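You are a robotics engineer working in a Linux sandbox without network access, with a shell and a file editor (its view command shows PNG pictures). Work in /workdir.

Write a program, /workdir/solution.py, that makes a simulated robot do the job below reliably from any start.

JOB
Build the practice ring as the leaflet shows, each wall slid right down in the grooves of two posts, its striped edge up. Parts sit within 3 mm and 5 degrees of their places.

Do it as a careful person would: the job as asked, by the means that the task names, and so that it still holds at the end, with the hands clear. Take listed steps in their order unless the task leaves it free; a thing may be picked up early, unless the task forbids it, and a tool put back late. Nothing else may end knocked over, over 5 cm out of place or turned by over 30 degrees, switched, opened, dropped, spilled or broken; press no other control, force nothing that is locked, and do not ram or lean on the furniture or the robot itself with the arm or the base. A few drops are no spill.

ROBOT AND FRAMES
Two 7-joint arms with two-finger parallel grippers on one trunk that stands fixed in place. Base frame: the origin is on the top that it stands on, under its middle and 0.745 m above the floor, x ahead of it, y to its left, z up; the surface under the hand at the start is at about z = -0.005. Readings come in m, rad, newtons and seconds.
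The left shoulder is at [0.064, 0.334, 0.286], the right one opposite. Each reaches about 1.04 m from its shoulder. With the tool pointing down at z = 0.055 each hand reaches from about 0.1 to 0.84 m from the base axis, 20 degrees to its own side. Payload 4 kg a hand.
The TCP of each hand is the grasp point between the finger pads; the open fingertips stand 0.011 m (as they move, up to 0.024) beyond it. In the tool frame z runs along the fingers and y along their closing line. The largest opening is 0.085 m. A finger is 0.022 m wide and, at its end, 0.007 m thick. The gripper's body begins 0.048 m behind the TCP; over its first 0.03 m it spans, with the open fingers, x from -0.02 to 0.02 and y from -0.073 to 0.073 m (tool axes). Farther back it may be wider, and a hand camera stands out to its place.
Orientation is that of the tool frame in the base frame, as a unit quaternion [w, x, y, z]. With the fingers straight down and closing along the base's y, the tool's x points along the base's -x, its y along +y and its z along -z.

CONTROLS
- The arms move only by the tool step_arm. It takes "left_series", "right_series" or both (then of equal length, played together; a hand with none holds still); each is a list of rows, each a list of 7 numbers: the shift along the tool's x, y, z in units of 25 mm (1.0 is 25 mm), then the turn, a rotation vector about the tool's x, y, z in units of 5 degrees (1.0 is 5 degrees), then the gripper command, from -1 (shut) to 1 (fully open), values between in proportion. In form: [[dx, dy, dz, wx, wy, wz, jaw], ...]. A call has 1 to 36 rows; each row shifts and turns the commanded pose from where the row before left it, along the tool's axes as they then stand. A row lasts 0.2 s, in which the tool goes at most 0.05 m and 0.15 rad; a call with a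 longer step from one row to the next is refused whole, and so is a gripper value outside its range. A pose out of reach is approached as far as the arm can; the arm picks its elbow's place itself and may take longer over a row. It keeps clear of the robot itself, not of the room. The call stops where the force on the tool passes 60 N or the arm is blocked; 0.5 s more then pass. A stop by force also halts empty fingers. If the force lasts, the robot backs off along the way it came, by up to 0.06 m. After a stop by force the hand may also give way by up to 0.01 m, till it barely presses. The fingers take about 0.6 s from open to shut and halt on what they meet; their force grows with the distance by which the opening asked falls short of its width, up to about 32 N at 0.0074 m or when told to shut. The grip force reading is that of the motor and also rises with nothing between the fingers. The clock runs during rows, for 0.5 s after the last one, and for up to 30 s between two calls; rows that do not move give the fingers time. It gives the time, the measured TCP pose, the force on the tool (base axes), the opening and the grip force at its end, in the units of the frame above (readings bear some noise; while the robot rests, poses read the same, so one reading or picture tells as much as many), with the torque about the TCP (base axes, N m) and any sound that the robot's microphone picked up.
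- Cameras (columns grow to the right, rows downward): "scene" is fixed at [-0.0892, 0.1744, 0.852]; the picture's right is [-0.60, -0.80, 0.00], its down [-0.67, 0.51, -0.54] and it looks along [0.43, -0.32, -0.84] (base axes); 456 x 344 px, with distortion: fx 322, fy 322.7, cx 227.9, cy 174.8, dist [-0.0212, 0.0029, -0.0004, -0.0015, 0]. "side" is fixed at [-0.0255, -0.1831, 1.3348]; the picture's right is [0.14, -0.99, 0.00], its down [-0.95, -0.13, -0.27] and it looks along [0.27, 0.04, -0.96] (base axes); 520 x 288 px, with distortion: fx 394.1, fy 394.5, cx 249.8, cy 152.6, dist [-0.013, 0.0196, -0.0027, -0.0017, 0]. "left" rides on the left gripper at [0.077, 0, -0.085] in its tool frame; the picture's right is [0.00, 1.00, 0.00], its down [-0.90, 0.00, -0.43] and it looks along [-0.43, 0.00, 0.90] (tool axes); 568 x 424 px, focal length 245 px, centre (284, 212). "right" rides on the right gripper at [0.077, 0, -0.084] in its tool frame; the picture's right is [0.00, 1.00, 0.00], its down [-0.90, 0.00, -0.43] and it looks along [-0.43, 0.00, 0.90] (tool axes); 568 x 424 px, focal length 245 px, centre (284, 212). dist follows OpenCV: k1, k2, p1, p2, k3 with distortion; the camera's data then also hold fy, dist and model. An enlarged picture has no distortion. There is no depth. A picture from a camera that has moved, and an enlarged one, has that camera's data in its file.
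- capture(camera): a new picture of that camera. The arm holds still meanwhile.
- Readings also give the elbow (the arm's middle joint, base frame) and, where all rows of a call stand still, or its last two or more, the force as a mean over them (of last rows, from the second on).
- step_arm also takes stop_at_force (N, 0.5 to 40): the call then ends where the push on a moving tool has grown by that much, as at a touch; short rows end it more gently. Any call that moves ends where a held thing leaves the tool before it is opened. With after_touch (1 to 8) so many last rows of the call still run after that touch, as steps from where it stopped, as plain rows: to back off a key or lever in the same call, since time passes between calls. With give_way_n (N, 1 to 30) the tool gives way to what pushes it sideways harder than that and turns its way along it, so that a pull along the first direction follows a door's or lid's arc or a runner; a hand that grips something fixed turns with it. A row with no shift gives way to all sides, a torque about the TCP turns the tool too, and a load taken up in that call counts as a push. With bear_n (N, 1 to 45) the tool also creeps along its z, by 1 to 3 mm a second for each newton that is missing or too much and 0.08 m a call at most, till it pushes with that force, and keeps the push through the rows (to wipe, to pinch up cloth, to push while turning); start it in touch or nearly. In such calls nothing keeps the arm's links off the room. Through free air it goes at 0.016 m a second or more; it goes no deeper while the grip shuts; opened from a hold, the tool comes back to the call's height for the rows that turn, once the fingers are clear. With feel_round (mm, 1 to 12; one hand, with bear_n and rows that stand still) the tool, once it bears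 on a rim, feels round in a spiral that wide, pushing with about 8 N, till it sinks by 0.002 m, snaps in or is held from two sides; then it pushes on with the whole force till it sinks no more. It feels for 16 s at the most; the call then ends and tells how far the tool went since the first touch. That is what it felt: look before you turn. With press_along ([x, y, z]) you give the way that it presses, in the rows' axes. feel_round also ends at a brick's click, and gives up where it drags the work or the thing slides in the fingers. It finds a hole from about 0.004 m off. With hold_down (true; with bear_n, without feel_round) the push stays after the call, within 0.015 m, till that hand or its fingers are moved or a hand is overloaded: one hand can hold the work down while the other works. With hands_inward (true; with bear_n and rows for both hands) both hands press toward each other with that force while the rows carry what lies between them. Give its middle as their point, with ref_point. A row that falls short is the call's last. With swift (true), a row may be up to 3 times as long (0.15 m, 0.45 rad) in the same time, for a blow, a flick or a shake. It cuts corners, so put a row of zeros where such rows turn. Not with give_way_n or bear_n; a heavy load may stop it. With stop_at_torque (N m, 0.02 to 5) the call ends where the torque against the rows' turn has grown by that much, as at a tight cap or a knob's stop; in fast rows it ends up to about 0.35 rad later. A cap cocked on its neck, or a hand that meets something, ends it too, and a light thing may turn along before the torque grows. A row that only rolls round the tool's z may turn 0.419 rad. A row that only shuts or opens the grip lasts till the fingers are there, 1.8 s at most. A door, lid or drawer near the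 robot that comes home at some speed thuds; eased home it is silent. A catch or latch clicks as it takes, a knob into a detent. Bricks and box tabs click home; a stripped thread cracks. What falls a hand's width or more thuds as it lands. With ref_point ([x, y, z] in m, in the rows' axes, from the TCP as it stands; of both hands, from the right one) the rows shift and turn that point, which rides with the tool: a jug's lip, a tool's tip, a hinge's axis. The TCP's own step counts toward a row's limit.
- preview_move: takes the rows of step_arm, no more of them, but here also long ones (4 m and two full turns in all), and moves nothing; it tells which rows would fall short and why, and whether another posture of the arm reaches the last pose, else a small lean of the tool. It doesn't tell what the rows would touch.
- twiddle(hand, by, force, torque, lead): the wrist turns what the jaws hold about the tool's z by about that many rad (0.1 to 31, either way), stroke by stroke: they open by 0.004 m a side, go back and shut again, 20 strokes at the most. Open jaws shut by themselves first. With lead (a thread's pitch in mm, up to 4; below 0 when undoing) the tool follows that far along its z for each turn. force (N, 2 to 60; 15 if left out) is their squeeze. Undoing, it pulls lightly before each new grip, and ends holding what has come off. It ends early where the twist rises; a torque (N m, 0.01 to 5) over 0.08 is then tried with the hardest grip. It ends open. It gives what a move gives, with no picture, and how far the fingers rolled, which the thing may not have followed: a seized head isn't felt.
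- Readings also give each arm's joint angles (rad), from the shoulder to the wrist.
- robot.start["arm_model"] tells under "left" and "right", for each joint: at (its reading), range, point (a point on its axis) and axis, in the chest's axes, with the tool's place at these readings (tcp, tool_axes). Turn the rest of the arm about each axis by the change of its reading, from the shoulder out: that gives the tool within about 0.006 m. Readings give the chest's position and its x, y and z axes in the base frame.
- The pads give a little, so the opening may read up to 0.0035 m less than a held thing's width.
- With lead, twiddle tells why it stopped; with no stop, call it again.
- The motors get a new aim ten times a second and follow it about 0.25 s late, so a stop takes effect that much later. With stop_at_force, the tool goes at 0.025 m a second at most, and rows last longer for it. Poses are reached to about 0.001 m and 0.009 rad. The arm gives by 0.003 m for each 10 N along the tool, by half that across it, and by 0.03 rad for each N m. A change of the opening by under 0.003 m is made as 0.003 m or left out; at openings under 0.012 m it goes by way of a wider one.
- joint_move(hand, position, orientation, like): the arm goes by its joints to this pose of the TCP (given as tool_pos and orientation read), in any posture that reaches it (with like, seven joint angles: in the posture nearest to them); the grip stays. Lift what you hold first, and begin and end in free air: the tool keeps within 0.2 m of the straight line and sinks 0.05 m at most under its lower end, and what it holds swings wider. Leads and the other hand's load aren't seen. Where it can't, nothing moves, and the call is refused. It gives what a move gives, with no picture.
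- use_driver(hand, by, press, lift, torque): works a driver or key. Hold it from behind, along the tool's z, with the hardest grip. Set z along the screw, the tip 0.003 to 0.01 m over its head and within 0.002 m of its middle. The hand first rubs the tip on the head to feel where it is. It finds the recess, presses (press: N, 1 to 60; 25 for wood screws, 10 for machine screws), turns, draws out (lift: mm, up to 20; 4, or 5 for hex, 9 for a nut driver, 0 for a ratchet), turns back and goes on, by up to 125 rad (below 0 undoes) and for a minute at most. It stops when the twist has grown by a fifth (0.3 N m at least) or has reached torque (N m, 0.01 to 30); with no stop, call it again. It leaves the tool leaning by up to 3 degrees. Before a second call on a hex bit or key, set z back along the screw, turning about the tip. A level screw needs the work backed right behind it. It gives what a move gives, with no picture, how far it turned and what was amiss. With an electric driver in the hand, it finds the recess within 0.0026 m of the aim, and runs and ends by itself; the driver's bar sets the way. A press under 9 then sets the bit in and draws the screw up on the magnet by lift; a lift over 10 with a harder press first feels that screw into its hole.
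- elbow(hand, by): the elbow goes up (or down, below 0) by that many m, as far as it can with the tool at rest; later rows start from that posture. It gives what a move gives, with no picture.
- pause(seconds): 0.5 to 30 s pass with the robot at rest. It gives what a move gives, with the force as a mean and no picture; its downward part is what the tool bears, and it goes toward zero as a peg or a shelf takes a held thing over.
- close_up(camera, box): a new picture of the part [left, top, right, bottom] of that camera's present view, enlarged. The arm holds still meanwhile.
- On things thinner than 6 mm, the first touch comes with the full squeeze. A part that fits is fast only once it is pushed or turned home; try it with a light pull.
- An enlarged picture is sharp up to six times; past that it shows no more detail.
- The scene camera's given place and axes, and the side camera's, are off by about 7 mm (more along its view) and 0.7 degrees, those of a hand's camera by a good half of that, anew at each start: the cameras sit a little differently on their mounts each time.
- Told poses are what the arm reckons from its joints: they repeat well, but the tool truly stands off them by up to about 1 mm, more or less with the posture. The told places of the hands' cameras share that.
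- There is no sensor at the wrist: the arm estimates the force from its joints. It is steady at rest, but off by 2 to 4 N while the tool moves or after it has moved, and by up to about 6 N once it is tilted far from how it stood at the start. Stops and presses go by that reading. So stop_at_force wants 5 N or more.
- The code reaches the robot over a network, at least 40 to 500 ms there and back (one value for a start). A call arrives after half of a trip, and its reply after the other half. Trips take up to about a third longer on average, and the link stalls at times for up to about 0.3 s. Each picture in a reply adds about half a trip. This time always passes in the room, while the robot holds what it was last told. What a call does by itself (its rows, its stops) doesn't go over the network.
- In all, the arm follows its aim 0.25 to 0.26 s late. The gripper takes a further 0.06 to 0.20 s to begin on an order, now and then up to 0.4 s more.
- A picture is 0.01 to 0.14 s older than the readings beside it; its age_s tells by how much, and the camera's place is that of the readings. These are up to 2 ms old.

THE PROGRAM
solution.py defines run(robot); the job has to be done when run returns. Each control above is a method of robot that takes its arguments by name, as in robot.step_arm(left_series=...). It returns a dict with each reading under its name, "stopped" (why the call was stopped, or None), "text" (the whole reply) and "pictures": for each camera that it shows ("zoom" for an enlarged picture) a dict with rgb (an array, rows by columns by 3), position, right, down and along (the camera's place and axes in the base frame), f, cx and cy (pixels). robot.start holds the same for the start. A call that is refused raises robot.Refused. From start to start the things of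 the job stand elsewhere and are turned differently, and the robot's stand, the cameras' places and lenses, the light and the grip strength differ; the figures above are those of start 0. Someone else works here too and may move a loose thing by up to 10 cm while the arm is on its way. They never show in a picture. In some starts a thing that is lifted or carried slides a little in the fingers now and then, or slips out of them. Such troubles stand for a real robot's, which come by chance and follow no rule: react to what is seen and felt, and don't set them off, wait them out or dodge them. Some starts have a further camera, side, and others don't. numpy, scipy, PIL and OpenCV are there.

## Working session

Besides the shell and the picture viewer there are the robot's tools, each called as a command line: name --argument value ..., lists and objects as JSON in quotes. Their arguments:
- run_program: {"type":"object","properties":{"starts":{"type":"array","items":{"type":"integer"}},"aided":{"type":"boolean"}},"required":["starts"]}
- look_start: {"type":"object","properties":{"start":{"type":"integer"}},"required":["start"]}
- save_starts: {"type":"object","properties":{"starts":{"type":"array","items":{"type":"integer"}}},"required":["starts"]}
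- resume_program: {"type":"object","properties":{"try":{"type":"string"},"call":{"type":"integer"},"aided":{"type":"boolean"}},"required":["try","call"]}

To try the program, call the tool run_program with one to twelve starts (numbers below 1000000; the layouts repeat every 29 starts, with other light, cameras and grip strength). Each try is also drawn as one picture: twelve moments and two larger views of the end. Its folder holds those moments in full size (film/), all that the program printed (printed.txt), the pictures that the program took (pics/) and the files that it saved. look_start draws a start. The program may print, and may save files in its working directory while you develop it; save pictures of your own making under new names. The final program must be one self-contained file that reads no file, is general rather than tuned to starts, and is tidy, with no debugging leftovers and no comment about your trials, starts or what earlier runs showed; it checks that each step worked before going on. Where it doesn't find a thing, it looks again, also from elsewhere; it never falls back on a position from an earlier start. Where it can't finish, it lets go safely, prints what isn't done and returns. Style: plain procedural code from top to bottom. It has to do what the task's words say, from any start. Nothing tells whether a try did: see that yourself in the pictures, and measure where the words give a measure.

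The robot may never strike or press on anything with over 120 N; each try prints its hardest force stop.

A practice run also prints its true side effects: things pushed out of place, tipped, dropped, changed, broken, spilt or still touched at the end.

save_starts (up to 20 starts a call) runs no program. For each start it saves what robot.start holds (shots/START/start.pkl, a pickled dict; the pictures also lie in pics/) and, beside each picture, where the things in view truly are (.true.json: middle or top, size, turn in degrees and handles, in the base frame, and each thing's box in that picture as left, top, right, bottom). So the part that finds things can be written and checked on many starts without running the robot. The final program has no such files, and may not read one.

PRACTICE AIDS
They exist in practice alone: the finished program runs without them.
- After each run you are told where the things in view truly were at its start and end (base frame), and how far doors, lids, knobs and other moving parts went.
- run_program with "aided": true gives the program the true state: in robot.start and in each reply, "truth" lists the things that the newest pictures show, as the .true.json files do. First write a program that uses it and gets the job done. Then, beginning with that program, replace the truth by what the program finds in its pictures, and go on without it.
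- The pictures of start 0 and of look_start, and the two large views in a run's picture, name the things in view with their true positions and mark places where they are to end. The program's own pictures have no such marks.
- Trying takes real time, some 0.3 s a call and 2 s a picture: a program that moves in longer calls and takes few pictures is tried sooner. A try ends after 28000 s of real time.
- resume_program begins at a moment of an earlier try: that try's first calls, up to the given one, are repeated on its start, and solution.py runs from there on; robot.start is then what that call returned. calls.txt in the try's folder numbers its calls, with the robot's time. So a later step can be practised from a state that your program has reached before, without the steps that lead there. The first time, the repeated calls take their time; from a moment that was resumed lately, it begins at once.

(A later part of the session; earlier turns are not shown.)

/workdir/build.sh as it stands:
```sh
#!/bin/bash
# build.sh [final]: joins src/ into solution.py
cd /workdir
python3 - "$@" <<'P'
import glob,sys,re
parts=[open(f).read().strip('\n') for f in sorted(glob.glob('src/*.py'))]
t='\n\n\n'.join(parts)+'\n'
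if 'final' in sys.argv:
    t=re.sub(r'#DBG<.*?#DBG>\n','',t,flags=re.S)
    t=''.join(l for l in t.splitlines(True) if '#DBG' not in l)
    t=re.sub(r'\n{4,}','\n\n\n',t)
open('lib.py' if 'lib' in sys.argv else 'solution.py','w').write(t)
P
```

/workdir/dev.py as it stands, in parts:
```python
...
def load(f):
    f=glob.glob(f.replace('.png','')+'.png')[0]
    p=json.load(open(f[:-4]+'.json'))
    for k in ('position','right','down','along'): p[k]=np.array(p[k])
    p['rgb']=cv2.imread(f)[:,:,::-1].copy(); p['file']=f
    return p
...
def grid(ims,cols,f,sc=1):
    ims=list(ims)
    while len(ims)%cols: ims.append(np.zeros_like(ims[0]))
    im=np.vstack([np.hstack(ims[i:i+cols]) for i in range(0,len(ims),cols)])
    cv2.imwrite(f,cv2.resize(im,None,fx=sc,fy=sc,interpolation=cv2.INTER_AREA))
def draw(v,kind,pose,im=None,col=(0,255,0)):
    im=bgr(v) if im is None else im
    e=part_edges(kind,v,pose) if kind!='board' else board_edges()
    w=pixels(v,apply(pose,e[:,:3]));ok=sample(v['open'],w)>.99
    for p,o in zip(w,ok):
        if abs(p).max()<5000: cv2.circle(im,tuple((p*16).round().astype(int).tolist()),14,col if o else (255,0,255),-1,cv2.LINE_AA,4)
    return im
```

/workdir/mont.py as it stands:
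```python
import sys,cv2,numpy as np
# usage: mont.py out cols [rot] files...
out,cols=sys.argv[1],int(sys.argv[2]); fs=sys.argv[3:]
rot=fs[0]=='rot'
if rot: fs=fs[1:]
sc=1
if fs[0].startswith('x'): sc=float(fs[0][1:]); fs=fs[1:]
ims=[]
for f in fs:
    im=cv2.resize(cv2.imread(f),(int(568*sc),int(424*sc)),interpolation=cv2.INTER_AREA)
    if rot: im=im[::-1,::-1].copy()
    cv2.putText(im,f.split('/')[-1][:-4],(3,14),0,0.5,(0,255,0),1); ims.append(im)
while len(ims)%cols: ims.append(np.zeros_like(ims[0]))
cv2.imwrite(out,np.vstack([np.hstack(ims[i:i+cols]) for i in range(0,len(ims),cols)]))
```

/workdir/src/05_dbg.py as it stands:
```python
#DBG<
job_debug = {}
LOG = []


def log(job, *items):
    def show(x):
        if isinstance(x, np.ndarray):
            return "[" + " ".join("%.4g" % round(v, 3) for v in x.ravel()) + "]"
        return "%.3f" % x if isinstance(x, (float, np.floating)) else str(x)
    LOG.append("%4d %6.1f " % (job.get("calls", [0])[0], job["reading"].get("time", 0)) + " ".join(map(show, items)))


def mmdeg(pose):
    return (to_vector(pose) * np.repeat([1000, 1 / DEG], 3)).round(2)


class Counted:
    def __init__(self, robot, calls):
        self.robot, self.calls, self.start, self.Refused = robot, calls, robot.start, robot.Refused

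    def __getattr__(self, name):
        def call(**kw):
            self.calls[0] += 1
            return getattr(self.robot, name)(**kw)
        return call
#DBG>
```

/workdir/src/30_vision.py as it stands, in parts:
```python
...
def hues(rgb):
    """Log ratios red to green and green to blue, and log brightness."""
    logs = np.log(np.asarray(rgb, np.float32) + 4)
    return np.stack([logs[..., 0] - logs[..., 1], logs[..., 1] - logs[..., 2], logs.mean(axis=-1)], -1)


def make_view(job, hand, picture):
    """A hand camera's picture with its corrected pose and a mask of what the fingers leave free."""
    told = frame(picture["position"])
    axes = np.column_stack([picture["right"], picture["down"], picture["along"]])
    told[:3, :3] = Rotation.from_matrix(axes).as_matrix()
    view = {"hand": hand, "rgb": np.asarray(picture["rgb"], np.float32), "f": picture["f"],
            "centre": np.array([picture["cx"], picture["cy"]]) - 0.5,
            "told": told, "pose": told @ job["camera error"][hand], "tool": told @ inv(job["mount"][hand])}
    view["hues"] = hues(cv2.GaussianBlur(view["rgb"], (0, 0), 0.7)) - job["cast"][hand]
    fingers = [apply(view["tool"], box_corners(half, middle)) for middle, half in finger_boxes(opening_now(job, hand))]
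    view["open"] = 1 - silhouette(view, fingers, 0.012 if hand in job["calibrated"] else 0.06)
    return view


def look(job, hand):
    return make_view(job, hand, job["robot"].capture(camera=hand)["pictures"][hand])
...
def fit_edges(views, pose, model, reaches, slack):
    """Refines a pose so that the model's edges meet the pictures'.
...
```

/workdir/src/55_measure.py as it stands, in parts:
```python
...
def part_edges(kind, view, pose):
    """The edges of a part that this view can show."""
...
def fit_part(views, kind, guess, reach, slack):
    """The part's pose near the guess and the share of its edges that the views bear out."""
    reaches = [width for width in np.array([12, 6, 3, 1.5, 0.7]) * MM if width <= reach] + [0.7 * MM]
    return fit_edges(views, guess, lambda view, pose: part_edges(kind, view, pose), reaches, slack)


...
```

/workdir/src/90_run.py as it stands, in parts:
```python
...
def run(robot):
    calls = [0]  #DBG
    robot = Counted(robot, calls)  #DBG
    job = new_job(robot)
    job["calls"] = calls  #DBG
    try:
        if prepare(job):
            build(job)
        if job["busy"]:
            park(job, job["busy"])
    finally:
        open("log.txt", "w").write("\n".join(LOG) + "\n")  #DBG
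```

run_program --starts '[9]'

```text
start 9: the program ran to its end; ended at 451 s after 389 calls; force stops 0; side effects: none; picture: runs/009_start9/film.png
truly, at the start (base frame, m): practice ring board middle [0.338, 0.021, 0.013], turned -89.0 degrees; corner post middle [0.248, 0.22, 0.03], turned 170.0 degrees; ring wall middle [0.338, -0.191, 0.033], turned -14.0 degrees; corner post middle [0.094, 0.085, 0.03], turned -54.0 degrees; ring wall middle [0.33, -0.226, 0.033], turned -14.0 degrees; corner post middle [0.294, 0.229, 0.03], turned -139.0 degrees; ring wall middle [0.321, -0.261, 0.033], turned -14.0 degrees; corner post middle [0.236, 0.282, 0.03], turned 2.0 degrees; ring wall middle [0.312, -0.296, 0.033], turned -14.0 degrees; pit lid middle [0.422, 0.218, 0.001], turned -16.0 degrees; small yellow tyre middle [0.168, 0.142, 0.0], turned 30.0 degrees; leaflet middle [0.593, 0.002, 0.126], turned -87.0 degrees; wall holder middle [0.325, -0.243, 0.006], turned -104.0 degrees
truly, at the end (base frame, m): practice ring board middle [0.338, 0.021, 0.013], turned -89.0 degrees; corner post middle [0.24, -0.08, 0.034], turned 1.0 degrees; ring wall middle [0.336, 0.122, 0.039], turned -179.0 degrees; corner post middle [0.44, -0.077, 0.034], turned 91.0 degrees; ring wall middle [0.238, 0.02, 0.039], turned 92.0 degrees; corner post middle [0.235, 0.12, 0.034], turned -89.0 degrees; ring wall middle [0.34, -0.078, 0.039], turned 1.0 degrees; corner post middle [0.435, 0.124, 0.034], turned -180.0 degrees; ring wall middle [0.438, 0.024, 0.039], turned -89.0 degrees; pit lid middle [0.393, 0.023, 0.005], turned -89.0 degrees; small yellow tyre middle [0.337, 0.081, 0.018], turned -67.0 degrees
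```

View /workdir/runs/009_start9/film.png

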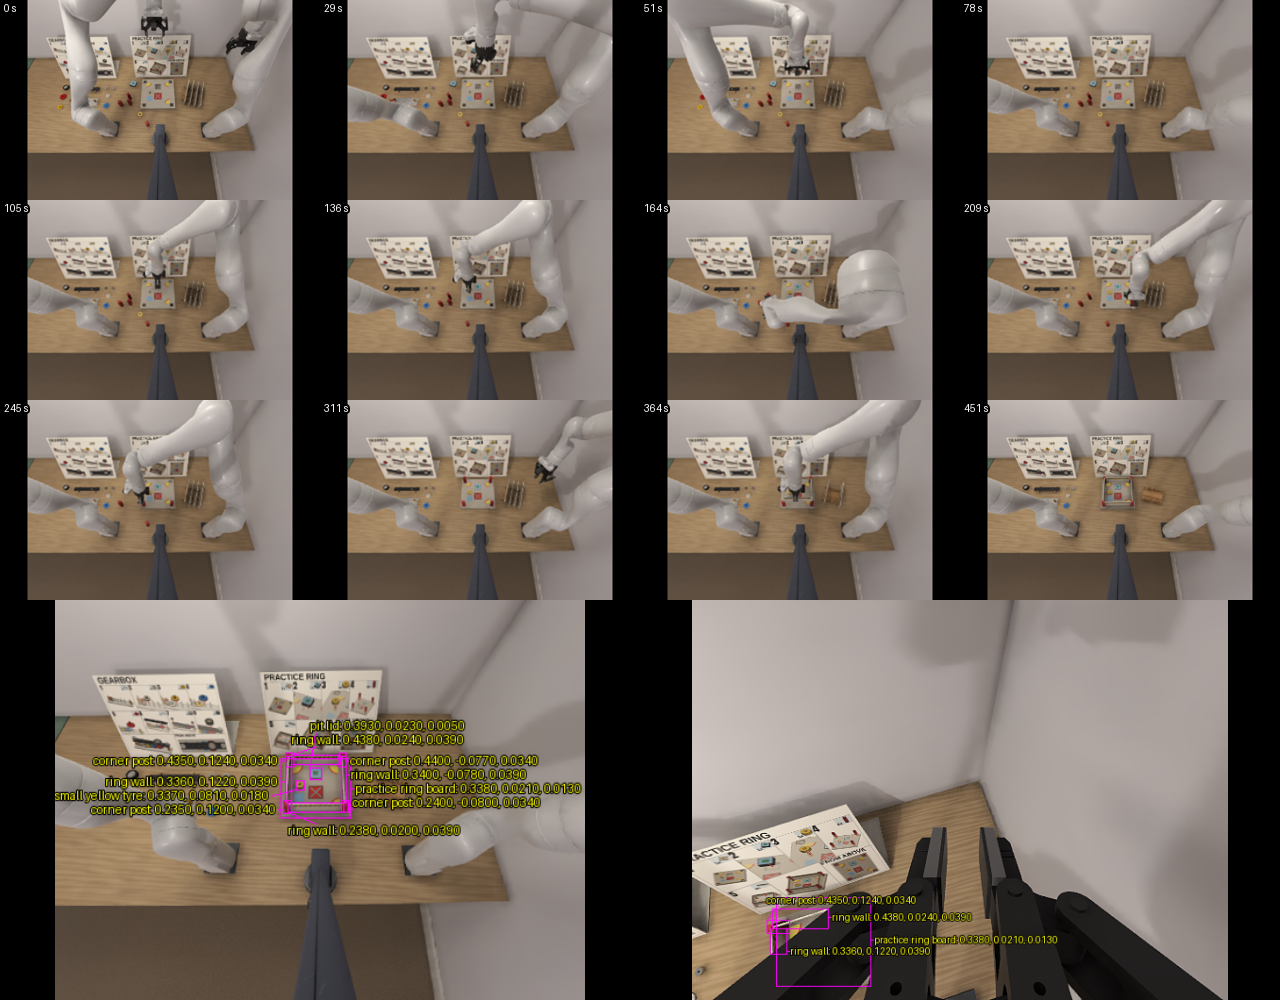

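```bash
cd /workdir; cut -c1-150 runs/009_start9/log.txt | awk 'NR<=112'
```

```text
  22   36.2 calibrated right 5 2.583 [-1.75 0.56 9.74 -0.01 -0.12 0.16] [336.4 21.33 10.27 -0.21 0.25 -89.01]
  40   65.3 calibrated left 5 0.933 [2.5 -1.13 2.85 -0.05 0.17 0.14] [337.7 21.76 11.64 -0.03 0.1 -88.61]
  40   65.3 noted lid [422 218 1.64 0 0 0]
  40   65.3 noted tyre [168 142 0.64 0 0 0]
  40   65.3 noted post [235 280 30.64 0 0 0]
  40   65.3 noted post [94 85 30.64 0 0 0]
  40   65.3 noted post [295 229 30.64 0 0 0]
  40   65.3 noted post [250 217 30.64 0 0 0]
  40   65.3 noted post [241 256 30.64 0 0 0]
  40   65.3 noted wall [338 -190 33.64 0 0 165]
  40   65.3 noted wall [302 -292 33.64 0 0 166.5]
  40   65.3 noted wall [326 -224 33.64 0 0 166.5]
  40   65.3 noted wall [320 -260 33.64 0 0 166.5]
  43   72.7 inspect lid left 1.000 [422.3 218.7 1.88 0 0 -15.75] 
  44   72.7 PLAN the lid right 0.545 [422.3 218.7 1.88 0 0 -15.75] 0.000
  51   90.8 sight lid 1.000 [-1.03 -1.04 -0.87 0 0.07 -0.39]
  53   95.3 sight lid 1.000 [0.78 -0.08 -0.73 -0 0.07 -0]
  54   97.2 gripped lid 0.044 [-1.6 1.9 1.3 -0.15 -0.21 -0.08]
  55   97.2 sight lid 1.000 [-0.01 0.63 0.16 -0 -0.03 -0.07]
  55   97.2 in hand [-0.62 0.02 -0.74 -0.02 0.29 0.15]
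  56   97.2 held free 1.000 [0.05 -0.01 -0.03 -0.1 -0.12 -0.06] 0.044
  56   97.2 held tight 1.000 [0.01 0 0 -0 -0 0]
  58   99.6 held free 1.000 [0.04 -0 -0.03 -0.1 -0.11 -0.07] 0.044
  58   99.6 held tight 1.000 [0 0.01 0 -0 -0 -0]
  61  105.1 held free 1.000 [0.05 -0 -0.04 -0.1 -0.12 -0.06] 0.044
  61  105.1 held tight 1.000 [0 0.01 0 -0 -0 -0]
  62  105.1 board 1.000 [0.63 -0.85 -1.21 -0.13 -0.04 -0.41]
  63  106.7 bring [0 55 12] off [0.44 0.52 -0.17 0.12 0.03 -0.19] [-1 2.4 -0.1 -0.26 -0.24 -0.06]
  64  106.7 held free 1.000 [0.05 -0.01 -0.04 -0.1 -0.12 -0.06] 0.044
  64  106.7 held tight 1.000 [0 -0 0 -0 -0 -0]
  65  106.7 board 1.000 [0.06 0.01 0.05 -0.03 -0.05 -0]
  66  108.1 bring [0 55 12] off [0.39 0.5 -0.09 0.14 0.08 -0.19] [-1.1 2.4 0 -0.27 -0.24 -0.06]
  67  108.1 held free 1.000 [0.05 -0.01 -0.04 -0.09 -0.12 -0.05] 0.044
  67  108.1 held tight 1.000 [-0 -0 0 -0 -0 -0]
  68  108.1 board 1.000 [0.01 -0.02 0.04 0 0 -0]
  69  110.1 bring [0 55 5] off [-0.03 0.15 0.07 0.14 0.08 -0.19] [-0.4 1.4 -1.7 -0.07 -0.04 -0.02]
  70  111.5 bring [0 55 2.5] off [0.18 0.56 0.07 0.14 0.08 -0.19] [0.2 0.9 -0.5 -0.05 0.01 0.03]
  71  111.5 held free 1.000 [0.04 -0.01 -0.03 -0.1 -0.12 -0.06] 0.044
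  71  111.5 held tight 1.000 [0 -0 0 -0 -0 0]
  74  114.7 board 1.000 [-0.41 -0.05 0.01 0.03 0.09 0]
  75  114.7 sight lid 1.000 [-0.04 0.27 0.05 0 -0.01 -0.26]
  78  117.5 inspect tyre right 0.850 [167.4 141.8 0.63 -0 0 3.38] 
  79  117.5 PLAN the tyre right 0.301 [167.4 141.8 0.63 -0 0 3.38] 0.000
  82  123.1 sight tyre 0.975 [-1.03 0 -0.01 -0 0 4.21]
  84  127.8 sight tyre 0.975 [0.23 -0.22 -0.02 0 0.01 -6.9]
  85  129.5 gripped tyre 0.032 [-0.1 0.6 -1.6 -0.11 0 -0.08]
  86  129.5 sight tyre 0.953 [-0.26 0.57 -0.02 -0 0.01 6.37]
  86  129.5 in hand [-0.5 -0 -0.35 -0.17 -0.28 -0.38]
  87  129.5 held free 0.906 [0.41 0.01 -0.56 -0.02 0.43 0] 0.032
  87  129.5 held tight 0.906 [-0.01 0 -0 -0 0 0]
  89  131.9 held free 0.672 [0.44 0.06 -0.59 0.27 0.37 -0] 0.032
  89  131.9 held tight 0.641 [-0.02 0.02 -0 -0 0 0]
  92  135.9 held free 0.672 [0.37 0 -0.42 0.05 0.11 -0] 0.032
  92  135.9 held tight 0.703 [0.05 -0.02 -0 0 0 0]
  93  135.9 board 0.978 [0.91 -0.17 -0.36 -0.07 -0.05 -0.02]
  94  137.5 bring [-60 0 33] off [0.22 -0.03 -0.25 0.03 -0.21 0.11] [0.8 1.4 -1.6 -0.07 0.07 0.03]
  95  137.5 held free 0.656 [0.26 0.06 -0.4 0.17 0.39 0] 0.032
  95  137.5 held tight 0.672 [0 0.02 -0 0 0 0]
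  96  137.5 board 0.964 [-0.13 0.09 0.37 0.03 -0.02 -0.01]
  97  138.9 bring [-60 0 33] off [0.27 0.01 -0.4 0 -0.19 0.12] [0.9 1.4 -1.4 -0.06 0.1 0.03]
  98  138.9 held free 0.672 [0.28 0.06 -0.42 0.33 0.28 0] 0.032
  98  138.9 held tight 0.672 [-0 -0 -0 0 0 0]
  99  138.9 board 0.961 [-0.05 -0.03 -0.05 -0 0 0]
 100  140.8 bring [-60 0 26] off [-0.63 0.19 0.35 0.01 -0.03 0.12] [-0.1 2 -0.1 -0.14 -0.04 0.08]
 101  144.0 bring [-60 0 5] off [-0.7 0.6 3.15 0.09 -0.11 0.12] [-1.9 0.2 5.9 -0.17 -0.26 -0.09]
 102  144.0 held free 0.516 [0.22 0.02 -0.34 0.27 0.33 0] 0.032
 102  144.0 held tight 0.516 [0.06 -0.04 -0 0 0 0]
 105  147.5 board 0.971 [-0.07 0.03 -0.27 -0.08 0.07 -0.03]
 106  147.5 sight tyre 0.800 [-0.21 0.43 0.01 0 0 3.11]
 109  150.0 inspect post right 0.731 [235.7 282 30.26 -0 0.05 1.77] [2.0, 0.0, 0.0, 0.0, 0.0, 0.0, 0.0, -2.0]
 113  153.4 inspect post right 0.769 [92.93 85.2 30.37 0.17 0.37 -54.39] [2.0, 0.0, 0.0, 0.0, 0.0, 0.0, 0.0, -2.0]
 117  156.5 inspect post right 0.784 [293.6 229.7 30.34 -0.19 0.47 -139.5] [2.0, 0.0, 0.0, 0.0, 0.0, 0.0, 0.0, -2.0]
 121  158.4 inspect post right 0.582 [247.4 219.7 30.38 0.1 0.23 -9.43] 
 124  163.9 inspect post right 0.578 [247.8 218.1 30.6 0.03 -0.03 -8.8] 
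 127  166.2 inspect post right 0.435 [248 219.3 30.34 -0.02 0.18 81.84] 
 130  168.6 inspect post right 0.000 [241 256 30.64 0 0 0] 
 136  174.0 noted post [316 7 47.22 0 0 0]
 136  174.0 noted post [316 34 47.22 0 0 0]
 139  176.7 inspect post right 0.533 [318.6 4.45 47.24 0 0 0.99] 
 142  180.5 inspect post right 0.237 [318.6 4.43 46.83 -0.02 0.02 1.13] 
 145  182.6 inspect post right 0.283 [315.8 33.49 47.21 -0 0 46.37] 
 148  185.1 noted post [250 217 29.22 0 0 0]
 148  185.1 noted post [313 7 47.22 0 0 0]
 151  188.7 inspect post right 1.000 [248.2 219 29.09 0 0 170.1] [2.0, 0.0, 0.0, 0.0, 0.0, 0.0, 0.0, -2.0]
 155  191.7 inspect post right 0.239 [316.8 5.93 47.2 0.01 -0.02 1.01] 
 155  191.7 PLAN post 2 right 0.282 [248.2 219 29.09 0 0 170.1] 0.000
 158  195.9 sight post 1.000 [0.57 -0.11 -0.3 0.05 -0.06 -0.09]
 160  198.9 sight post 1.000 [-0.21 0.02 0.07 0.05 -0.03 0.02]
 161  200.3 gripped post 0.020 [-1.6 0.7 0.1 -0.01 -0.18 0.07]
 162  200.3 sight post 1.000 [0.03 0.03 -0.04 -0 0.03 -0.02]
 162  200.3 in hand [-0.4 0.13 -0.08 0.2 0.02 0.19]
 163  200.3 held free 1.000 [0.29 0.07 -0.44 -0.02 0.35 0.38] 0.020
 163  200.3 held tight 1.000 [-0.02 0.02 -0 -0 0 0.05]
 165  202.7 held free 1.000 [0.05 -0.04 -0.05 0 0.06 -0.12] 0.020
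 165  202.7 held tight 1.000 [0.01 -0.02 0 0 0 -0.02]
 168  209.5 held free 0.861 [-0.11 -0.02 0.25 0.17 -0.35 0.18] 0.020
 168  209.5 held tight 0.849 [0.03 -0.02 -0 0 -0 0.01]
 169  209.5 board 0.965 [-0.17 0.85 0.67 0.09 -0.08 -0]
 170  210.9 bring [100 -100 41] off [-0.17 -0.33 0.72 -0 0.12 0.1] [0.2 2.3 -0.9 -0.23 0.2 -0.2]
 171  210.9 held free 0.743 [-0.66 -0.18 -0.68 -0.69 3.14 -0.55] 0.020
 171  210.9 held tight 0.671 [-0.03 0.02 -0 0 0 0.03]
 172  210.9 board 0.921 [0.08 0.14 0.02 -0.02 0.03 -0]
 173  212.3 bring [100 -100 41] off [-0.35 -0.22 0.71 -0.04 0.1 0.13] [0.2 2.4 -0.8 -0.26 0.19 -0.21]
 174  212.3 held free 0.743 [-0.79 -0.23 -0.51 -0.72 3.09 -0.6] 0.020
 174  212.3 held tight 0.685 [0 0.01 -0 0 0 0.03]
 175  212.3 board 0.921 [0.01 -0.02 0.01 -0 -0.01 -0]
 176  214.3 bring [100 -100 34] off [0.24 -0.09 0.38 -0.14 0.21 0.17] [-0.1 1.7 -1 -0.13 0.15 -0.03]
 177  216.7 bring [100 -100 21] off [0.26 0.11 1.38 -0.14 0.1 0.17] [-1.1 0.1 6.4 -0.01 -0.08 -0.02]
 178  216.7 held free 0.767 [0.71 0.03 0.24 -0.17 -1.98 -0.18] 0.020
 178  216.7 held tight 0.493 [0.04 0.12 -0 -0 -0 -0.01]
 181  219.7 board 0.992 [-0.17 -0.39 -0.29 -0.06 -0.03 0.01]
 182  219.7 sight post 0.672 [-0.13 -0.15 -0.37 0 -0.08 -0.24]
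```

```bash
cd /workdir && cut -c1-150 runs/009_start9/log.txt | awk '/inspect wall/{f=1} f' | grep -v "held tight" | head -56
```

```text
 266  308.3 inspect wall right 0.968 [337.8 -190 33.74 0 -0.02 165.4] 
 270  310.7 inspect wall right 0.978 [311.2 -294.8 33.63 -0 -0.02 165.4] 
 274  312.9 inspect wall right 0.968 [328.8 -225.1 33.59 -0 -0.02 165.4] 
 278  314.9 inspect wall right 0.968 [319.9 -259.7 33.51 -0.01 -0.02 165.4] 
 279  314.9 PLAN wall 2 right 0.219 [319.9 -259.7 33.51 -0.01 -0.02 165.4] 0.000
 282  323.3 sight wall 1.000 [-0.19 1.06 0.01 -0.01 0.01 -0.01]
 284  326.3 sight wall 1.000 [-0.21 -0.05 0.1 0 0.01 -0.02]
 285  327.8 gripped wall 0.004 [0 1.9 0.2 -0.18 -0.04 0.02]
 286  327.8 sight wall 1.000 [0.01 -0.01 0.05 0 0.01 -0.04]
 286  327.8 in hand [-0.64 -0.06 0.07 -0.12 0.21 -0.07]
 287  327.8 held free 1.000 [-0.07 -0 1.25 0.01 0.9 0.04] 0.004
 289  330.0 held free 1.000 [-0.01 -0.02 0.36 0.02 0.24 0.01] 0.004
 292  332.5 held free 0.725 [-0.06 -0.26 0.2 -0.27 0.29 -0.02] 0.004
 293  332.5 board 1.000 [-0.38 0.73 -0.13 0.41 -0.28 -0.05]
 294  333.9 bring [100 0 92] off [-0.11 -0.27 -0.26 -0.1 0.05 0.05] [-0.8 1.4 -1.2 -0.15 -0.14 -0.05]
 295  333.9 held free 0.750 [-0.05 -0.23 0.21 -0.46 0.32 0.13] 0.004
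 296  333.9 board 1.000 [-0.19 -0.26 0.05 0.03 0.07 -0.04]
 297  335.3 bring [100 0 92] off [-0.59 -0.31 -0.19 -0.03 0.02 0.09] [-0.7 1.4 -1.1 -0.13 -0.14 -0.05]
 298  335.3 held free 0.750 [-0.04 -0.16 0.17 -0.38 0.24 0.14] 0.004
 299  335.3 board 1.000 [-0 -0.04 0.05 0.01 -0 0]
 300  337.3 bring [100 0 85] off [-0.44 -0 -0.04 -0.03 0.02 0.08] [-0.6 1.1 -1.4 -0.1 -0.08 -0.02]
 301  344.3 bring [100 0 26] off [-0.15 -0.14 2.64 -0.03 0.13 0.08] [-2.1 0.7 7.6 -0.15 -0.32 0.11]
 302  344.3 held free 1.000 [0.06 -0.02 0.21 0.02 -0.11 -0.01] 0.004
 305  347.4 board 1.000 [0.3 0.18 -0.1 0.02 -0.01 -0]
 306  347.4 sight wall 1.000 [0.45 -0.37 0.37 0 -0.06 0.04]
 306  347.4 PLAN wall 1 right 0.229 [328.8 -225.1 33.59 -0 -0.02 165.4] 0.000
 309  352.2 sight wall 1.000 [-0.31 0.68 0.01 -0.01 0 -0.05]
 311  355.1 sight wall 1.000 [-0.04 0.29 0.07 0 0.01 0.06]
 312  356.6 gripped wall 0.004 [-0.4 1.6 0.7 -0.2 -0.13 0.11]
 313  356.6 sight wall 1.000 [0.04 -0.12 0.05 0 0.01 -0.12]
 313  356.6 in hand [-0.7 0.01 1.01 0.06 0.22 -0.04]
 314  356.6 held free 1.000 [-0.05 -0.01 1.02 0.03 0.74 0.01] 0.004
 316  358.8 held free 1.000 [0.04 -0.01 0.35 0.01 0.07 -0.01] 0.004
 319  363.0 held free 1.000 [0.08 -0.04 -1.09 -0 -1.08 -0.09] 0.004
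 320  363.0 board 1.000 [1.06 -0.22 -0.2 -0.32 0 0.03]
 321  364.4 bring [0 -100 92] off [-0.14 1.06 0.66 -0.07 0.01 0.08] [0.9 3.3 -0.7 -0.44 0.08 -0.07]
 322  364.4 held free 1.000 [0.1 -0.01 -1.03 -0.01 -1.04 -0.04] 0.004
 323  364.4 board 1.000 [-0.13 -0.02 0.2 -0.01 0.03 0.01]
 324  365.8 bring [0 -100 92] off [-0.06 1.05 0.54 -0.05 -0.01 0.06] [1.1 3.1 -0.6 -0.41 0.12 -0.07]
 325  365.8 held free 1.000 [0.1 0.01 -1.01 -0.02 -1.04 -0.02] 0.004
 326  365.8 board 1.000 [0.02 -0 0 0 0 0]
 327  367.8 bring [0 -100 85] off [-0.21 0.02 -0.37 -0.05 -0.02 0.06] [0.3 2.8 -1.9 -0.36 -0.03 -0.04]
 328  374.8 bring [0 -100 26] off [-0.71 0.27 2.23 -0.05 -0.02 0.06] [0.4 0.9 7.2 -0.35 -0.04 0.04]
 329  374.8 held free 1.000 [0.32 0.07 0.45 0.13 0.28 0.02] 0.004
 332  377.9 board 1.000 [0 0.03 -0.16 -0 -0.01 -0.02]
 333  377.9 sight wall 1.000 [-0.73 -0.52 -0.11 0 0.12 0.07]
 333  377.9 PLAN wall 4 right 0.269 [337.8 -190 33.74 0 -0.02 165.4] 0.000
 336  383.9 sight wall 1.000 [-0.47 1.09 -0.12 -0 0.05 -0.02]
 338  386.9 sight wall 1.000 [0.19 0.25 0.06 0 0.01 0.02]
 339  388.4 gripped wall 0.004 [0.3 0.7 0.5 0.03 -0.09 0.06]
 340  388.4 sight wall 1.000 [0.01 -0.05 0.04 0 0.01 -0.15]
 340  388.4 in hand [-1.02 0.04 0.8 0.03 0.2 0.03]
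 341  388.4 held free 1.000 [-0.04 -0.02 0.78 0.02 0.61 -0.01] 0.004
 343  390.6 held free 1.000 [0.05 -0.05 -0.12 0.03 -0.23 -0.09] 0.004
 346  397.4 held free 0.630 [1.78 -0.01 -2.55 -0.07 -1.9 -0.02] 0.004
 347  397.4 board 1.000 [-0.57 -0.37 0.13 0.11 0.28 -0]
```

```bash
cd /workdir && cat > m.sh <<'E'
#!/bin/bash
# m.sh run cols scale n1 n2 ... : montage of pictures by call number
r=$(ls -d runs/$1*|head -1); c=$2; s=$3; shift 3
python3 mont.py v/a.png $c rot x$s $(for n in "$@"; do ls $r/pics/$(printf %03d $n)_*.png; done)
E
chmod +x m.sh; ./m.sh 009 4 0.7 67 95 109 121 163 171 178 172; ls runs/009_start9/pics | grep png | awk -F_ '$1>295 && $1<325' | tr '\n' ' '
```

```text
297_zoom.png 298_right.png 301_zoom.png 302_right.png 306_zoom.png 307_right.png 310_zoom.png 311_right.png 314_zoom.png 316_right.png 319_right.png 320_right.png 322_right.png ls: cannot access 'runs/009_start9/pics/067_*.png': No such file or directory
ls: cannot access 'runs/009_start9/pics/109_*.png': No such file or directory
ls: cannot access 'runs/009_start9/pics/163_*.png': No such file or directory
ls: cannot access 'runs/009_start9/pics/172_*.png': No such file or directory
```

View /workdir/v/a.png

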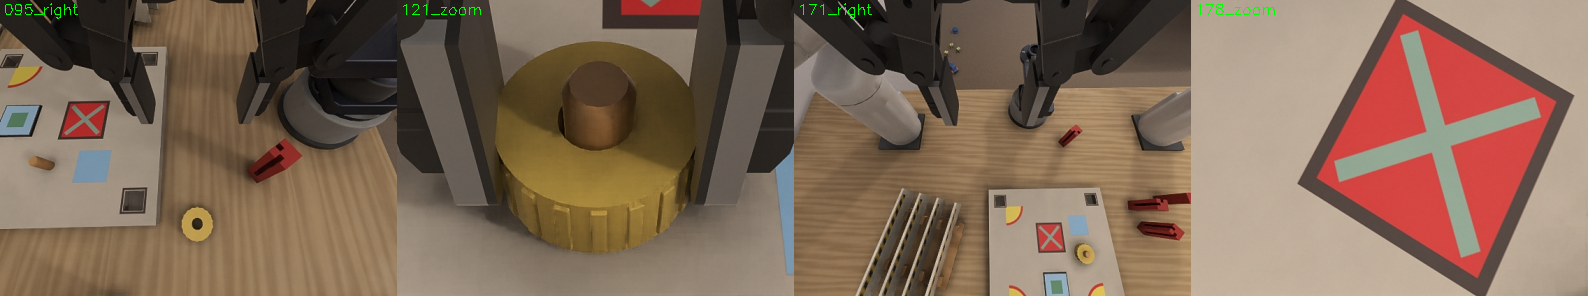

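```bash
cd /workdir && sed -n 1,14p runs/009_start9/calls.txt | cut -c1-110; tail -2 runs/009_start9/calls.txt | cut -c1-100; ls runs/009_start9/pics | grep png | head -12 | tr '\n' ' '; ls runs/009_start9/pics | grep -c png; grep -c -E "capture|close_up" runs/009_start9/calls.txt; du -sh runs/009_start9; df -h . | tail -1; cat runs/009_start9/printed.txt | head
```

```text
1 1.0 s step_arm
2 1.1 s preview_move
3 7.4 s step_arm
4 8.6 s step_arm
5 8.7 s preview_move
6 15.4 s step_arm
7 15.5 s capture
8 17.2 s preview_move
9 22.1 s step_arm
10 22.2 s capture
11 22.3 s preview_move
12 25.7 s step_arm
13 25.8 s capture
14 25.9 s preview_move
388 446.1 s preview_move
389 451.4 s step_arm
000_left.png 000_right.png 000_scene.png 000_side.png 009_left.png 013_right.png 016_right.png 020_right.png 023_right.png 027_right.png 035_left.png 038_left.png 186
182
56M	runs/009_start9
/dev/vda        252G  1.7G   80G   3% /
```

```bash
cd /workdir && cat > pm.py <<'E'
import glob,sys
def rundir(r): 
    a,_,b=str(r).partition(':'); return sorted(glob.glob(f'runs/{int(a):03d}_start{b or "*"}'))[0]
def picmap(r):
    d=rundir(r);calls=[int(l.split()[0]) for l in open(d+'/calls.txt') if 'capture' in l or 'close_up' in l]
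    fs=sorted((f for f in glob.glob(d+'/pics/*.png') if '/000_' not in f),key=lambda f:int(f.split('/')[-1].split('_')[0]))
    return dict(zip(calls,fs))
E
cat > m.py <<'E'
# m.py run[:start] cols scale call... : pictures by call number, with recorded fits drawn when 'd' is given
from dev import *
from pm import *
import pickle,os
r,cols,sc=sys.argv[1],int(sys.argv[2]),float(sys.argv[3]);ims=[];dr='d' in sys.argv
for n in sys.argv[4:]:
    if n=='d': continue
    if ':' in n: r=n;continue
    M=picmap(r);n=max(k for k in M if k<=int(n));im=cv2.imread(M[n])
    if dr:
        F=[f for f in pickle.load(open(rundir(r)+'/fits.pkl','rb')) if f['views'][-1]['call']==n]
        if F: f=max(F,key=lambda f:f['share']);im=draw(thaw(f['views'][-1],M),f['kind'],f['pose'])
    im=im[::-1,::-1].copy();cv2.putText(im,f'{r} {n}',(3,20),0,0.7,(0,255,0),2);ims.append(im)
grid(ims,cols,'v/a.png',sc)
E
cat >> dev.py <<'E'
def thaw(v,M):
    v=dict(v);v['rgb']=cv2.imread(M[v['call']])[:,:,::-1].astype(np.float32);v['open']=cv2.imdecode(v['open'],0).astype(np.float32)
    v['hues']=hues(cv2.GaussianBlur(v['rgb'],(0,0),.7))-v['cast'];return v
E
python3 - <<'E'
p='/workdir/src/05_dbg.py';t=open(p).read()
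t=t.replace('''LOG = []
''','''LOG, FITS = [], []


def freeze(view):
    kept = {key: value for key, value in view.items() if key not in ("rgb", "hues", "open")}
    return dict(kept, open=cv2.imencode(".png", view["open"].astype(np.uint8))[1])


def record(views, **rest):
    import sys
    FITS.append(dict(rest, views=[freeze(view) for view in views], by=sys._getframe(2).f_code.co_name))


def save_debug(job):
    import pickle
    open("log.txt", "w").write("\\n".join(LOG) + "\\n")
    pickle.dump(FITS, open("fits.pkl", "wb"))
    pickle.dump({key: value for key, value in job.items() if key not in ("robot", "room")}, open("job.pkl", "wb"))
''')
open(p,'w').write(t)
p='/workdir/src/30_vision.py';t=open(p).read()
t=t.replace('''    return view


def look(''','''    view["call"], view["cast"] = job.get("calls", [0])[0], job["cast"][hand]  #DBG
    return view


def look(''')
open(p,'w').write(t)
p='/workdir/src/55_measure.py';t=open(p).read()
t=t.replace('''    return fit_edges(views, guess, lambda''','''    found = fit_edges(views, guess, lambda view, pose: part_edges(kind, view, pose), reaches, slack)  #DBG
    record(views, kind=kind, guess=guess, reach=reach, slack=slack, pose=found[0], share=found[1])  #DBG
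    return found  #DBG
    return fit_edges(views, guess, lambda''')
open(p,'w').write(t)
p='/workdir/src/90_run.py';t=open(p).read()
t=t.replace('''open("log.txt", "w").write("\\n".join(LOG) + "\\n")''','save_debug(job)')
open(p,'w').write(t)
E
./build.sh; ./build.sh lib
```

```text
(no output)
```

run_program --starts '[0,1,2,3,5,7,10,12]'

```text
start 0: the program ran to its end; ended at 424 s after 360 calls; force stops 0; side effects: none; picture: runs/010_start0/film.png
truly, at the start (base frame, m): practice ring board middle [0.383, -0.1, 0.015], turned -73.0 degrees; corner post middle [0.14, 0.1, 0.032], turned -128.0 degrees; ring wall middle [0.463, -0.264, 0.035], turned 1.0 degrees; corner post middle [0.041, 0.093, 0.032], turned 53.0 degrees; ring wall middle [0.464, -0.3, 0.035], turned 1.0 degrees; corner post middle [0.218, 0.038, 0.032], turned -148.0 degrees; ring wall middle [0.465, -0.336, 0.035], turned 1.0 degrees; corner post middle [0.219, 0.125, 0.032], turned -2.0 degrees; ring wall middle [0.466, -0.372, 0.035], turned 1.0 degrees; pit lid middle [0.41, 0.17, 0.003], turned -20.0 degrees; small yellow tyre middle [0.348, 0.109, 0.002], turned 100.0 degrees; leaflet middle [0.617, -0.018, 0.128], turned -75.0 degrees; wall holder middle [0.464, -0.318, 0.008], turned -89.0 degrees; steel thumb nut middle [0.316, 0.264, 0.002], turned 105.0 degrees; white gear middle [0.245, 0.276, 0.003], turned -75.0 degrees; steel thumb nut middle [0.302, 0.317, 0.002], turned 105.0 degrees
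truly, at the end (base frame, m): practice ring board middle [0.383, -0.1, 0.015], turned -73.0 degrees; corner post middle [0.258, -0.032, 0.036], turned -73.0 degrees; ring wall middle [0.479, -0.072, 0.041], turned 107.0 degrees; corner post middle [0.508, -0.167, 0.036], turned 107.0 degrees; ring wall middle [0.412, -0.196, 0.041], turned 17.0 degrees; corner post middle [0.316, -0.225, 0.036], turned 17.0 degrees; ring wall middle [0.287, -0.128, 0.041], turned -73.0 degrees; corner post middle [0.45, 0.025, 0.036], turned -165.0 degrees; ring wall middle [0.354, -0.004, 0.041], turned 17.0 degrees; pit lid middle [0.437, -0.084, 0.007], turned -73.0 degrees; small yellow tyre middle [0.366, -0.042, 0.02], turned 28.0 degrees

start 1: the program ran to its end; ended at 118 s after 64 calls; force stops 0; side effects: none; picture: runs/010_start1/film.png
truly, at the start (base frame, m): practice ring board middle [0.223, 0.075, 0.016], turned -78.0 degrees; corner post middle [-0.028, 0.27, 0.033], turned 26.0 degrees; ring wall middle [0.279, -0.123, 0.036], turned -10.0 degrees; corner post middle [0.061, 0.227, 0.033], turned -116.0 degrees; ring wall middle [0.273, -0.158, 0.036], turned -10.0 degrees; corner post middle [0.165, 0.243, 0.033], turned 167.0 degrees; ring wall middle [0.267, -0.193, 0.036], turned -10.0 degrees; corner post middle [0.192, 0.352, 0.033], turned -156.0 degrees; ring wall middle [0.261, -0.229, 0.036], turned -10.0 degrees; pit lid middle [0.254, 0.308, 0.004], turned -149.0 degrees; small yellow tyre middle [0.252, 0.403, 0.003], turned 178.0 degrees; leaflet middle [0.474, 0.126, 0.128], turned -73.0 degrees; wall holder middle [0.27, -0.176, 0.009], turned -100.0 degrees
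truly, at the end (base frame, m): practice ring board middle [0.223, 0.075, 0.016], turned -78.0 degrees; corner post middle [-0.028, 0.27, 0.033], turned 26.0 degrees; ring wall middle [0.279, -0.123, 0.036], turned -10.0 degrees; corner post middle [0.061, 0.227, 0.033], turned -116.0 degrees; ring wall middle [0.273, -0.158, 0.036], turned -10.0 degrees; corner post middle [0.165, 0.243, 0.033], turned 167.0 degrees; ring wall middle [0.267, -0.193, 0.036], turned -10.0 degrees; corner post middle [0.192, 0.352, 0.033], turned -156.0 degrees; ring wall middle [0.261, -0.229, 0.036], turned -10.0 degrees; pit lid middle [0.267, 0.203, 0.022], turned -80.0 degrees; small yellow tyre middle [0.252, 0.403, 0.003], turned 178.0 degrees

start 2: the program ran to its end; ended at 467 s after 360 calls; force stops 0; side effects: none; picture: runs/010_start2/film.png
truly, at the start (base frame, m): practice ring board middle [0.285, 0.021, 0.015], turned -99.0 degrees; corner post middle [0.072, 0.236, 0.032], turned -177.0 degrees; ring wall middle [0.309, -0.189, 0.035], turned 22.0 degrees; corner post middle [0.017, 0.215, 0.032], turned -177.0 degrees; ring wall middle [0.322, -0.223, 0.035], turned 22.0 degrees; corner post middle [0.023, 0.123, 0.032], turned 66.0 degrees; ring wall middle [0.336, -0.256, 0.035], turned 22.0 degrees; corner post middle [0.268, 0.205, 0.032], turned -49.0 degrees; ring wall middle [0.35, -0.289, 0.035], turned 22.0 degrees; pit lid middle [0.337, 0.21, 0.003], turned -98.0 degrees; small yellow tyre middle [0.143, 0.285, 0.002], turned -146.0 degrees; leaflet middle [0.544, 0.015, 0.128], turned -89.0 degrees; wall holder middle [0.329, -0.239, 0.008], turned -68.0 degrees; steel thumb nut middle [0.32, 0.362, 0.002], turned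 91.0 degrees
truly, at the end (base frame, m): practice ring board middle [0.285, 0.021, 0.015], turned -99.0 degrees; corner post middle [0.4, 0.104, 0.036], turned 170.0 degrees; ring wall middle [0.301, 0.12, 0.041], turned 171.0 degrees; corner post middle [0.202, 0.136, 0.036], turned -99.0 degrees; ring wall middle [0.186, 0.038, 0.041], turned 81.0 degrees; corner post middle [0.368, -0.093, 0.036], turned 81.0 degrees; ring wall middle [0.27, -0.077, 0.041], turned 171.0 degrees; corner post middle [0.17, -0.061, 0.036], turned -9.0 degrees; ring wall middle [0.384, 0.005, 0.041], turned -99.0 degrees; pit lid middle [0.34, 0.013, 0.007], turned 171.0 degrees; small yellow tyre middle [0.295, 0.081, 0.02], turned 54.0 degrees

start 3: the program ran to its end; ended at 665 s after 403 calls; force stops 0; side effects: none; picture: runs/010_start3/film.png
truly, at the start (base frame, m): practice ring board middle [0.288, -0.098, 0.018], turned -74.0 degrees; corner post middle [0.247, 0.078, 0.035], turned 103.0 degrees; ring wall middle [0.354, -0.291, 0.038], turned 24.0 degrees; corner post middle [0.135, 0.094, 0.035], turned -99.0 degrees; ring wall middle [0.369, -0.323, 0.038], turned 24.0 degrees; corner post middle [0.164, 0.043, 0.035], turned 173.0 degrees; ring wall middle [0.384, -0.356, 0.038], turned 24.0 degrees; corner post middle [0.059, 0.184, 0.035], turned 44.0 degrees; ring wall middle [0.399, -0.389, 0.038], turned 24.0 degrees; pit lid middle [0.307, 0.108, 0.006], turned -71.0 degrees; small yellow tyre middle [0.235, 0.197, 0.005], turned 4.0 degrees; leaflet middle [0.565, 0.022, 0.131], turned -77.0 degrees; wall holder middle [0.377, -0.34, 0.011], turned -66.0 degrees
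truly, at the end (base frame, m): practice ring board middle [0.288, -0.098, 0.018], turned -74.0 degrees; corner post middle [0.165, -0.028, 0.039], turned -74.0 degrees; ring wall middle [0.315, -0.195, 0.044], turned 16.0 degrees; corner post middle [0.358, 0.025, 0.039], turned -164.0 degrees; ring wall middle [0.262, -0.001, 0.044], turned 16.0 degrees; corner post middle [0.412, -0.167, 0.039], turned 106.0 degrees; ring wall middle [0.385, -0.07, 0.044], turned -74.0 degrees; corner post middle [0.219, -0.221, 0.039], turned 16.0 degrees; ring wall middle [0.192, -0.125, 0.044], turned 105.0 degrees; pit lid middle [0.341, -0.083, 0.01], turned -74.0 degrees; small yellow tyre middle [0.272, -0.039, 0.023], turned -5.0 degrees

start 5: the program ran to its end; ended at 405 s after 337 calls; force stops 0; side effects: none; picture: runs/010_start5/film.png
truly, at the start (base frame, m): practice ring board middle [0.44, -0.444, 0.019], turned -135.0 degrees; corner post middle [0.233, -0.395, 0.036], turned -31.0 degrees; ring wall middle [0.566, -0.613, 0.039], turned 19.0 degrees; corner post middle [0.223, -0.332, 0.036], turned 130.0 degrees; ring wall middle [0.578, -0.647, 0.039], turned 19.0 degrees; corner post middle [0.338, -0.27, 0.036], turned -27.0 degrees; ring wall middle [0.589, -0.681, 0.039], turned 19.0 degrees; corner post middle [0.282, -0.256, 0.036], turned -31.0 degrees; ring wall middle [0.601, -0.715, 0.039], turned 19.0 degrees; pit lid middle [0.439, -0.19, 0.007], turned -50.0 degrees; small yellow tyre middle [0.458, -0.075, 0.006], turned 15.0 degrees; wall holder middle [0.584, -0.664, 0.012], turned -71.0 degrees; leaflet middle [0.381, 0.206, 0.132], turned -52.0 degrees; steel thumb nut middle [0.352, -0.07, 0.006],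 turned 128.0 degrees; steel thumb nut middle [0.318, -0.027, 0.006], turned 128.0 degrees; white gear middle [0.283, -0.087, 0.007], turned -52.0 degrees
truly, at the end (base frame, m): practice ring board middle [0.441, -0.443, 0.019], turned -135.0 degrees; corner post middle [0.44, -0.585, 0.04], turned 45.0 degrees; ring wall middle [0.371, -0.372, 0.045], turned 45.0 degrees; corner post middle [0.582, -0.444, 0.04], turned 135.0 degrees; ring wall middle [0.369, -0.514, 0.045], turned 135.0 degrees; corner post middle [0.442, -0.302, 0.04], turned -135.0 degrees; ring wall middle [0.512, -0.373, 0.045], turned 135.0 degrees; corner post middle [0.299, -0.443, 0.04], turned -45.0 degrees; ring wall middle [0.512, -0.515, 0.045], turned 45.0 degrees; pit lid middle [0.48, -0.482, 0.011], turned -135.0 degrees; small yellow tyre middle [0.484, -0.401, 0.024], turned -38.0 degrees

start 7: the program ran to its end; ended at 1288 s after 1179 calls; force stops 73, the hardest at 127 N; side effects: none; picture: runs/010_start7/film.png
truly, at the start (base frame, m): practice ring board middle [0.298, -0.032, 0.018], turned -93.0 degrees; corner post middle [0.229, 0.186, 0.035], turned -106.0 degrees; ring wall middle [0.328, -0.249, 0.038], turned -13.0 degrees; corner post middle [0.086, 0.135, 0.035], turned 29.0 degrees; ring wall middle [0.32, -0.284, 0.038], turned -13.0 degrees; corner post middle [0.306, 0.225, 0.035], turned 74.0 degrees; ring wall middle [0.313, -0.319, 0.038], turned -13.0 degrees; corner post middle [0.17, 0.208, 0.035], turned 130.0 degrees; ring wall middle [0.305, -0.355, 0.038], turned -13.0 degrees; pit lid middle [0.388, 0.174, 0.006], turned -55.0 degrees; small yellow tyre middle [0.314, 0.164, 0.005], turned 144.0 degrees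; leaflet middle [0.572, 0.031, 0.131], turned -83.0 degrees; wall holder middle [0.317, -0.302, 0.011], turned -103.0 degrees; steel thumb nut middle [0.379, 0.324, 0.005], turned 91.0 degrees
truly, at the end (base frame, m): practice ring board middle [0.298, -0.032, 0.018], turned -93.0 degrees; corner post middle [0.2, 0.201, 0.008], turned -125.0 degrees; ring wall middle [0.328, -0.249, 0.038], turned -13.0 degrees; corner post middle [0.393, -0.136, 0.039], turned 88.0 degrees; ring wall middle [0.32, -0.284, 0.038], turned -13.0 degrees; corner post middle [0.254, 0.161, 0.008], turned -44.0 degrees; ring wall middle [0.313, -0.319, 0.038], turned -13.0 degrees; corner post middle [0.137, 0.245, 0.008], turned -117.0 degrees; ring wall middle [0.305, -0.355, 0.038], turned -13.0 degrees; pit lid middle [0.352, -0.034, 0.01], turned -93.0 degrees; small yellow tyre middle [0.301, 0.028, 0.023], turned 43.0 degrees; gearbox frame middle [0.259, 0.521, 0.024], turned -89.0 degrees

start 10: the program ran to its end; ended at 615 s after 383 calls; force stops 0; side effects: none; picture: runs/010_start10/film.png
truly, at the start (base frame, m): practice ring board middle [0.302, 0.021, 0.017], turned -91.0 degrees; corner post middle [0.13, 0.082, 0.034], turned -170.0 degrees; ring wall middle [0.27, -0.166, 0.037], turned -15.0 degrees; corner post middle [0.095, 0.2, 0.034], turned 27.0 degrees; ring wall middle [0.261, -0.201, 0.037], turned -15.0 degrees; corner post middle [0.261, 0.189, 0.034], turned 141.0 degrees; ring wall middle [0.251, -0.236, 0.037], turned -15.0 degrees; corner post middle [0.215, 0.238, 0.034], turned -21.0 degrees; ring wall middle [0.242, -0.27, 0.037], turned -15.0 degrees; pit lid middle [0.412, 0.236, 0.005], turned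 -84.0 degrees; small yellow tyre middle [0.286, 0.299, 0.004], turned 49.0 degrees; leaflet middle [0.589, 0.109, 0.129], turned -91.0 degrees; wall holder middle [0.256, -0.218, 0.01], turned -105.0 degrees; steel thumb nut middle [0.387, 0.378, 0.004], turned 88.0 degrees
truly, at the end (base frame, m): practice ring board middle [0.301, 0.021, 0.017], turned -91.0 degrees; corner post middle [0.2, -0.078, 0.038], turned -1.0 degrees; ring wall middle [0.299, -0.079, 0.043], turned 179.0 degrees; corner post middle [0.399, -0.082, 0.038], turned 89.0 degrees; ring wall middle [0.303, 0.121, 0.043], turned 179.0 degrees; corner post middle [0.203, 0.122, 0.038], turned -91.0 degrees; ring wall middle [0.202, 0.023, 0.043], turned 89.0 degrees; corner post middle [0.403, 0.119, 0.038], turned 179.0 degrees; ring wall middle [0.401, 0.018, 0.043], turned 89.0 degrees; pit lid middle [0.356, 0.02, 0.009], turned 179.0 degrees; small yellow tyre middle [0.303, 0.08, 0.022], turned 39.0 degrees

start 12: the program ran to its end; ended at 343 s after 192 calls; force stops 0; side effects: none; picture: runs/010_start12/film.png
truly, at the start (base frame, m): practice ring board middle [0.266, -0.051, 0.017], turned -98.0 degrees; corner post middle [0.146, 0.153, 0.034], turned 27.0 degrees; ring wall middle [0.256, -0.233, 0.037], turned -11.0 degrees; corner post middle [0.109, 0.251, 0.034], turned 139.0 degrees; ring wall middle [0.249, -0.268, 0.037], turned -11.0 degrees; corner post middle [0.338, 0.122, 0.034], turned 58.0 degrees; ring wall middle [0.242, -0.303, 0.037], turned -11.0 degrees; corner post middle [0.294, 0.195, 0.034], turned 164.0 degrees; ring wall middle [0.235, -0.339, 0.037], turned -11.0 degrees; pit lid middle [0.429, 0.13, 0.005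], turned 69.0 degrees; small yellow tyre middle [0.352, 0.226, 0.004], turned 94.0 degrees; leaflet middle [0.53, -0.071, 0.13], turned -102.0 degrees; steel thumb nut middle [0.418, 0.282, 0.004], turned 76.0 degrees; wall holder middle [0.245, -0.286, 0.01], turned -101.0 degrees; white gear middle [0.362, 0.326, 0.005], turned -104.0 degrees; steel thumb nut middle [0.431, 0.335, 0.004], turned 76.0 degrees
truly, at the end (base frame, m): practice ring board middle [0.266, -0.051, 0.017], turned -98.0 degrees; corner post middle [0.146, 0.153, 0.034], turned 27.0 degrees; ring wall middle [0.256, -0.233, 0.037], turned -11.0 degrees; corner post middle [0.109, 0.251, 0.034], turned 139.0 degrees; ring wall middle [0.249, -0.268, 0.037], turned -11.0 degrees; corner post middle [0.181, 0.062, 0.038], turned -97.0 degrees; ring wall middle [0.242, -0.303, 0.037], turned -11.0 degrees; corner post middle [0.237, -0.073, 0.025], turned -21.0 degrees; ring wall middle [0.235, -0.339, 0.037], turned -11.0 degrees; pit lid middle [0.429, 0.13, 0.005], turned 69.0 degrees; small yellow tyre middle [0.275, 0.008, 0.022], turned 42.0 degrees
```

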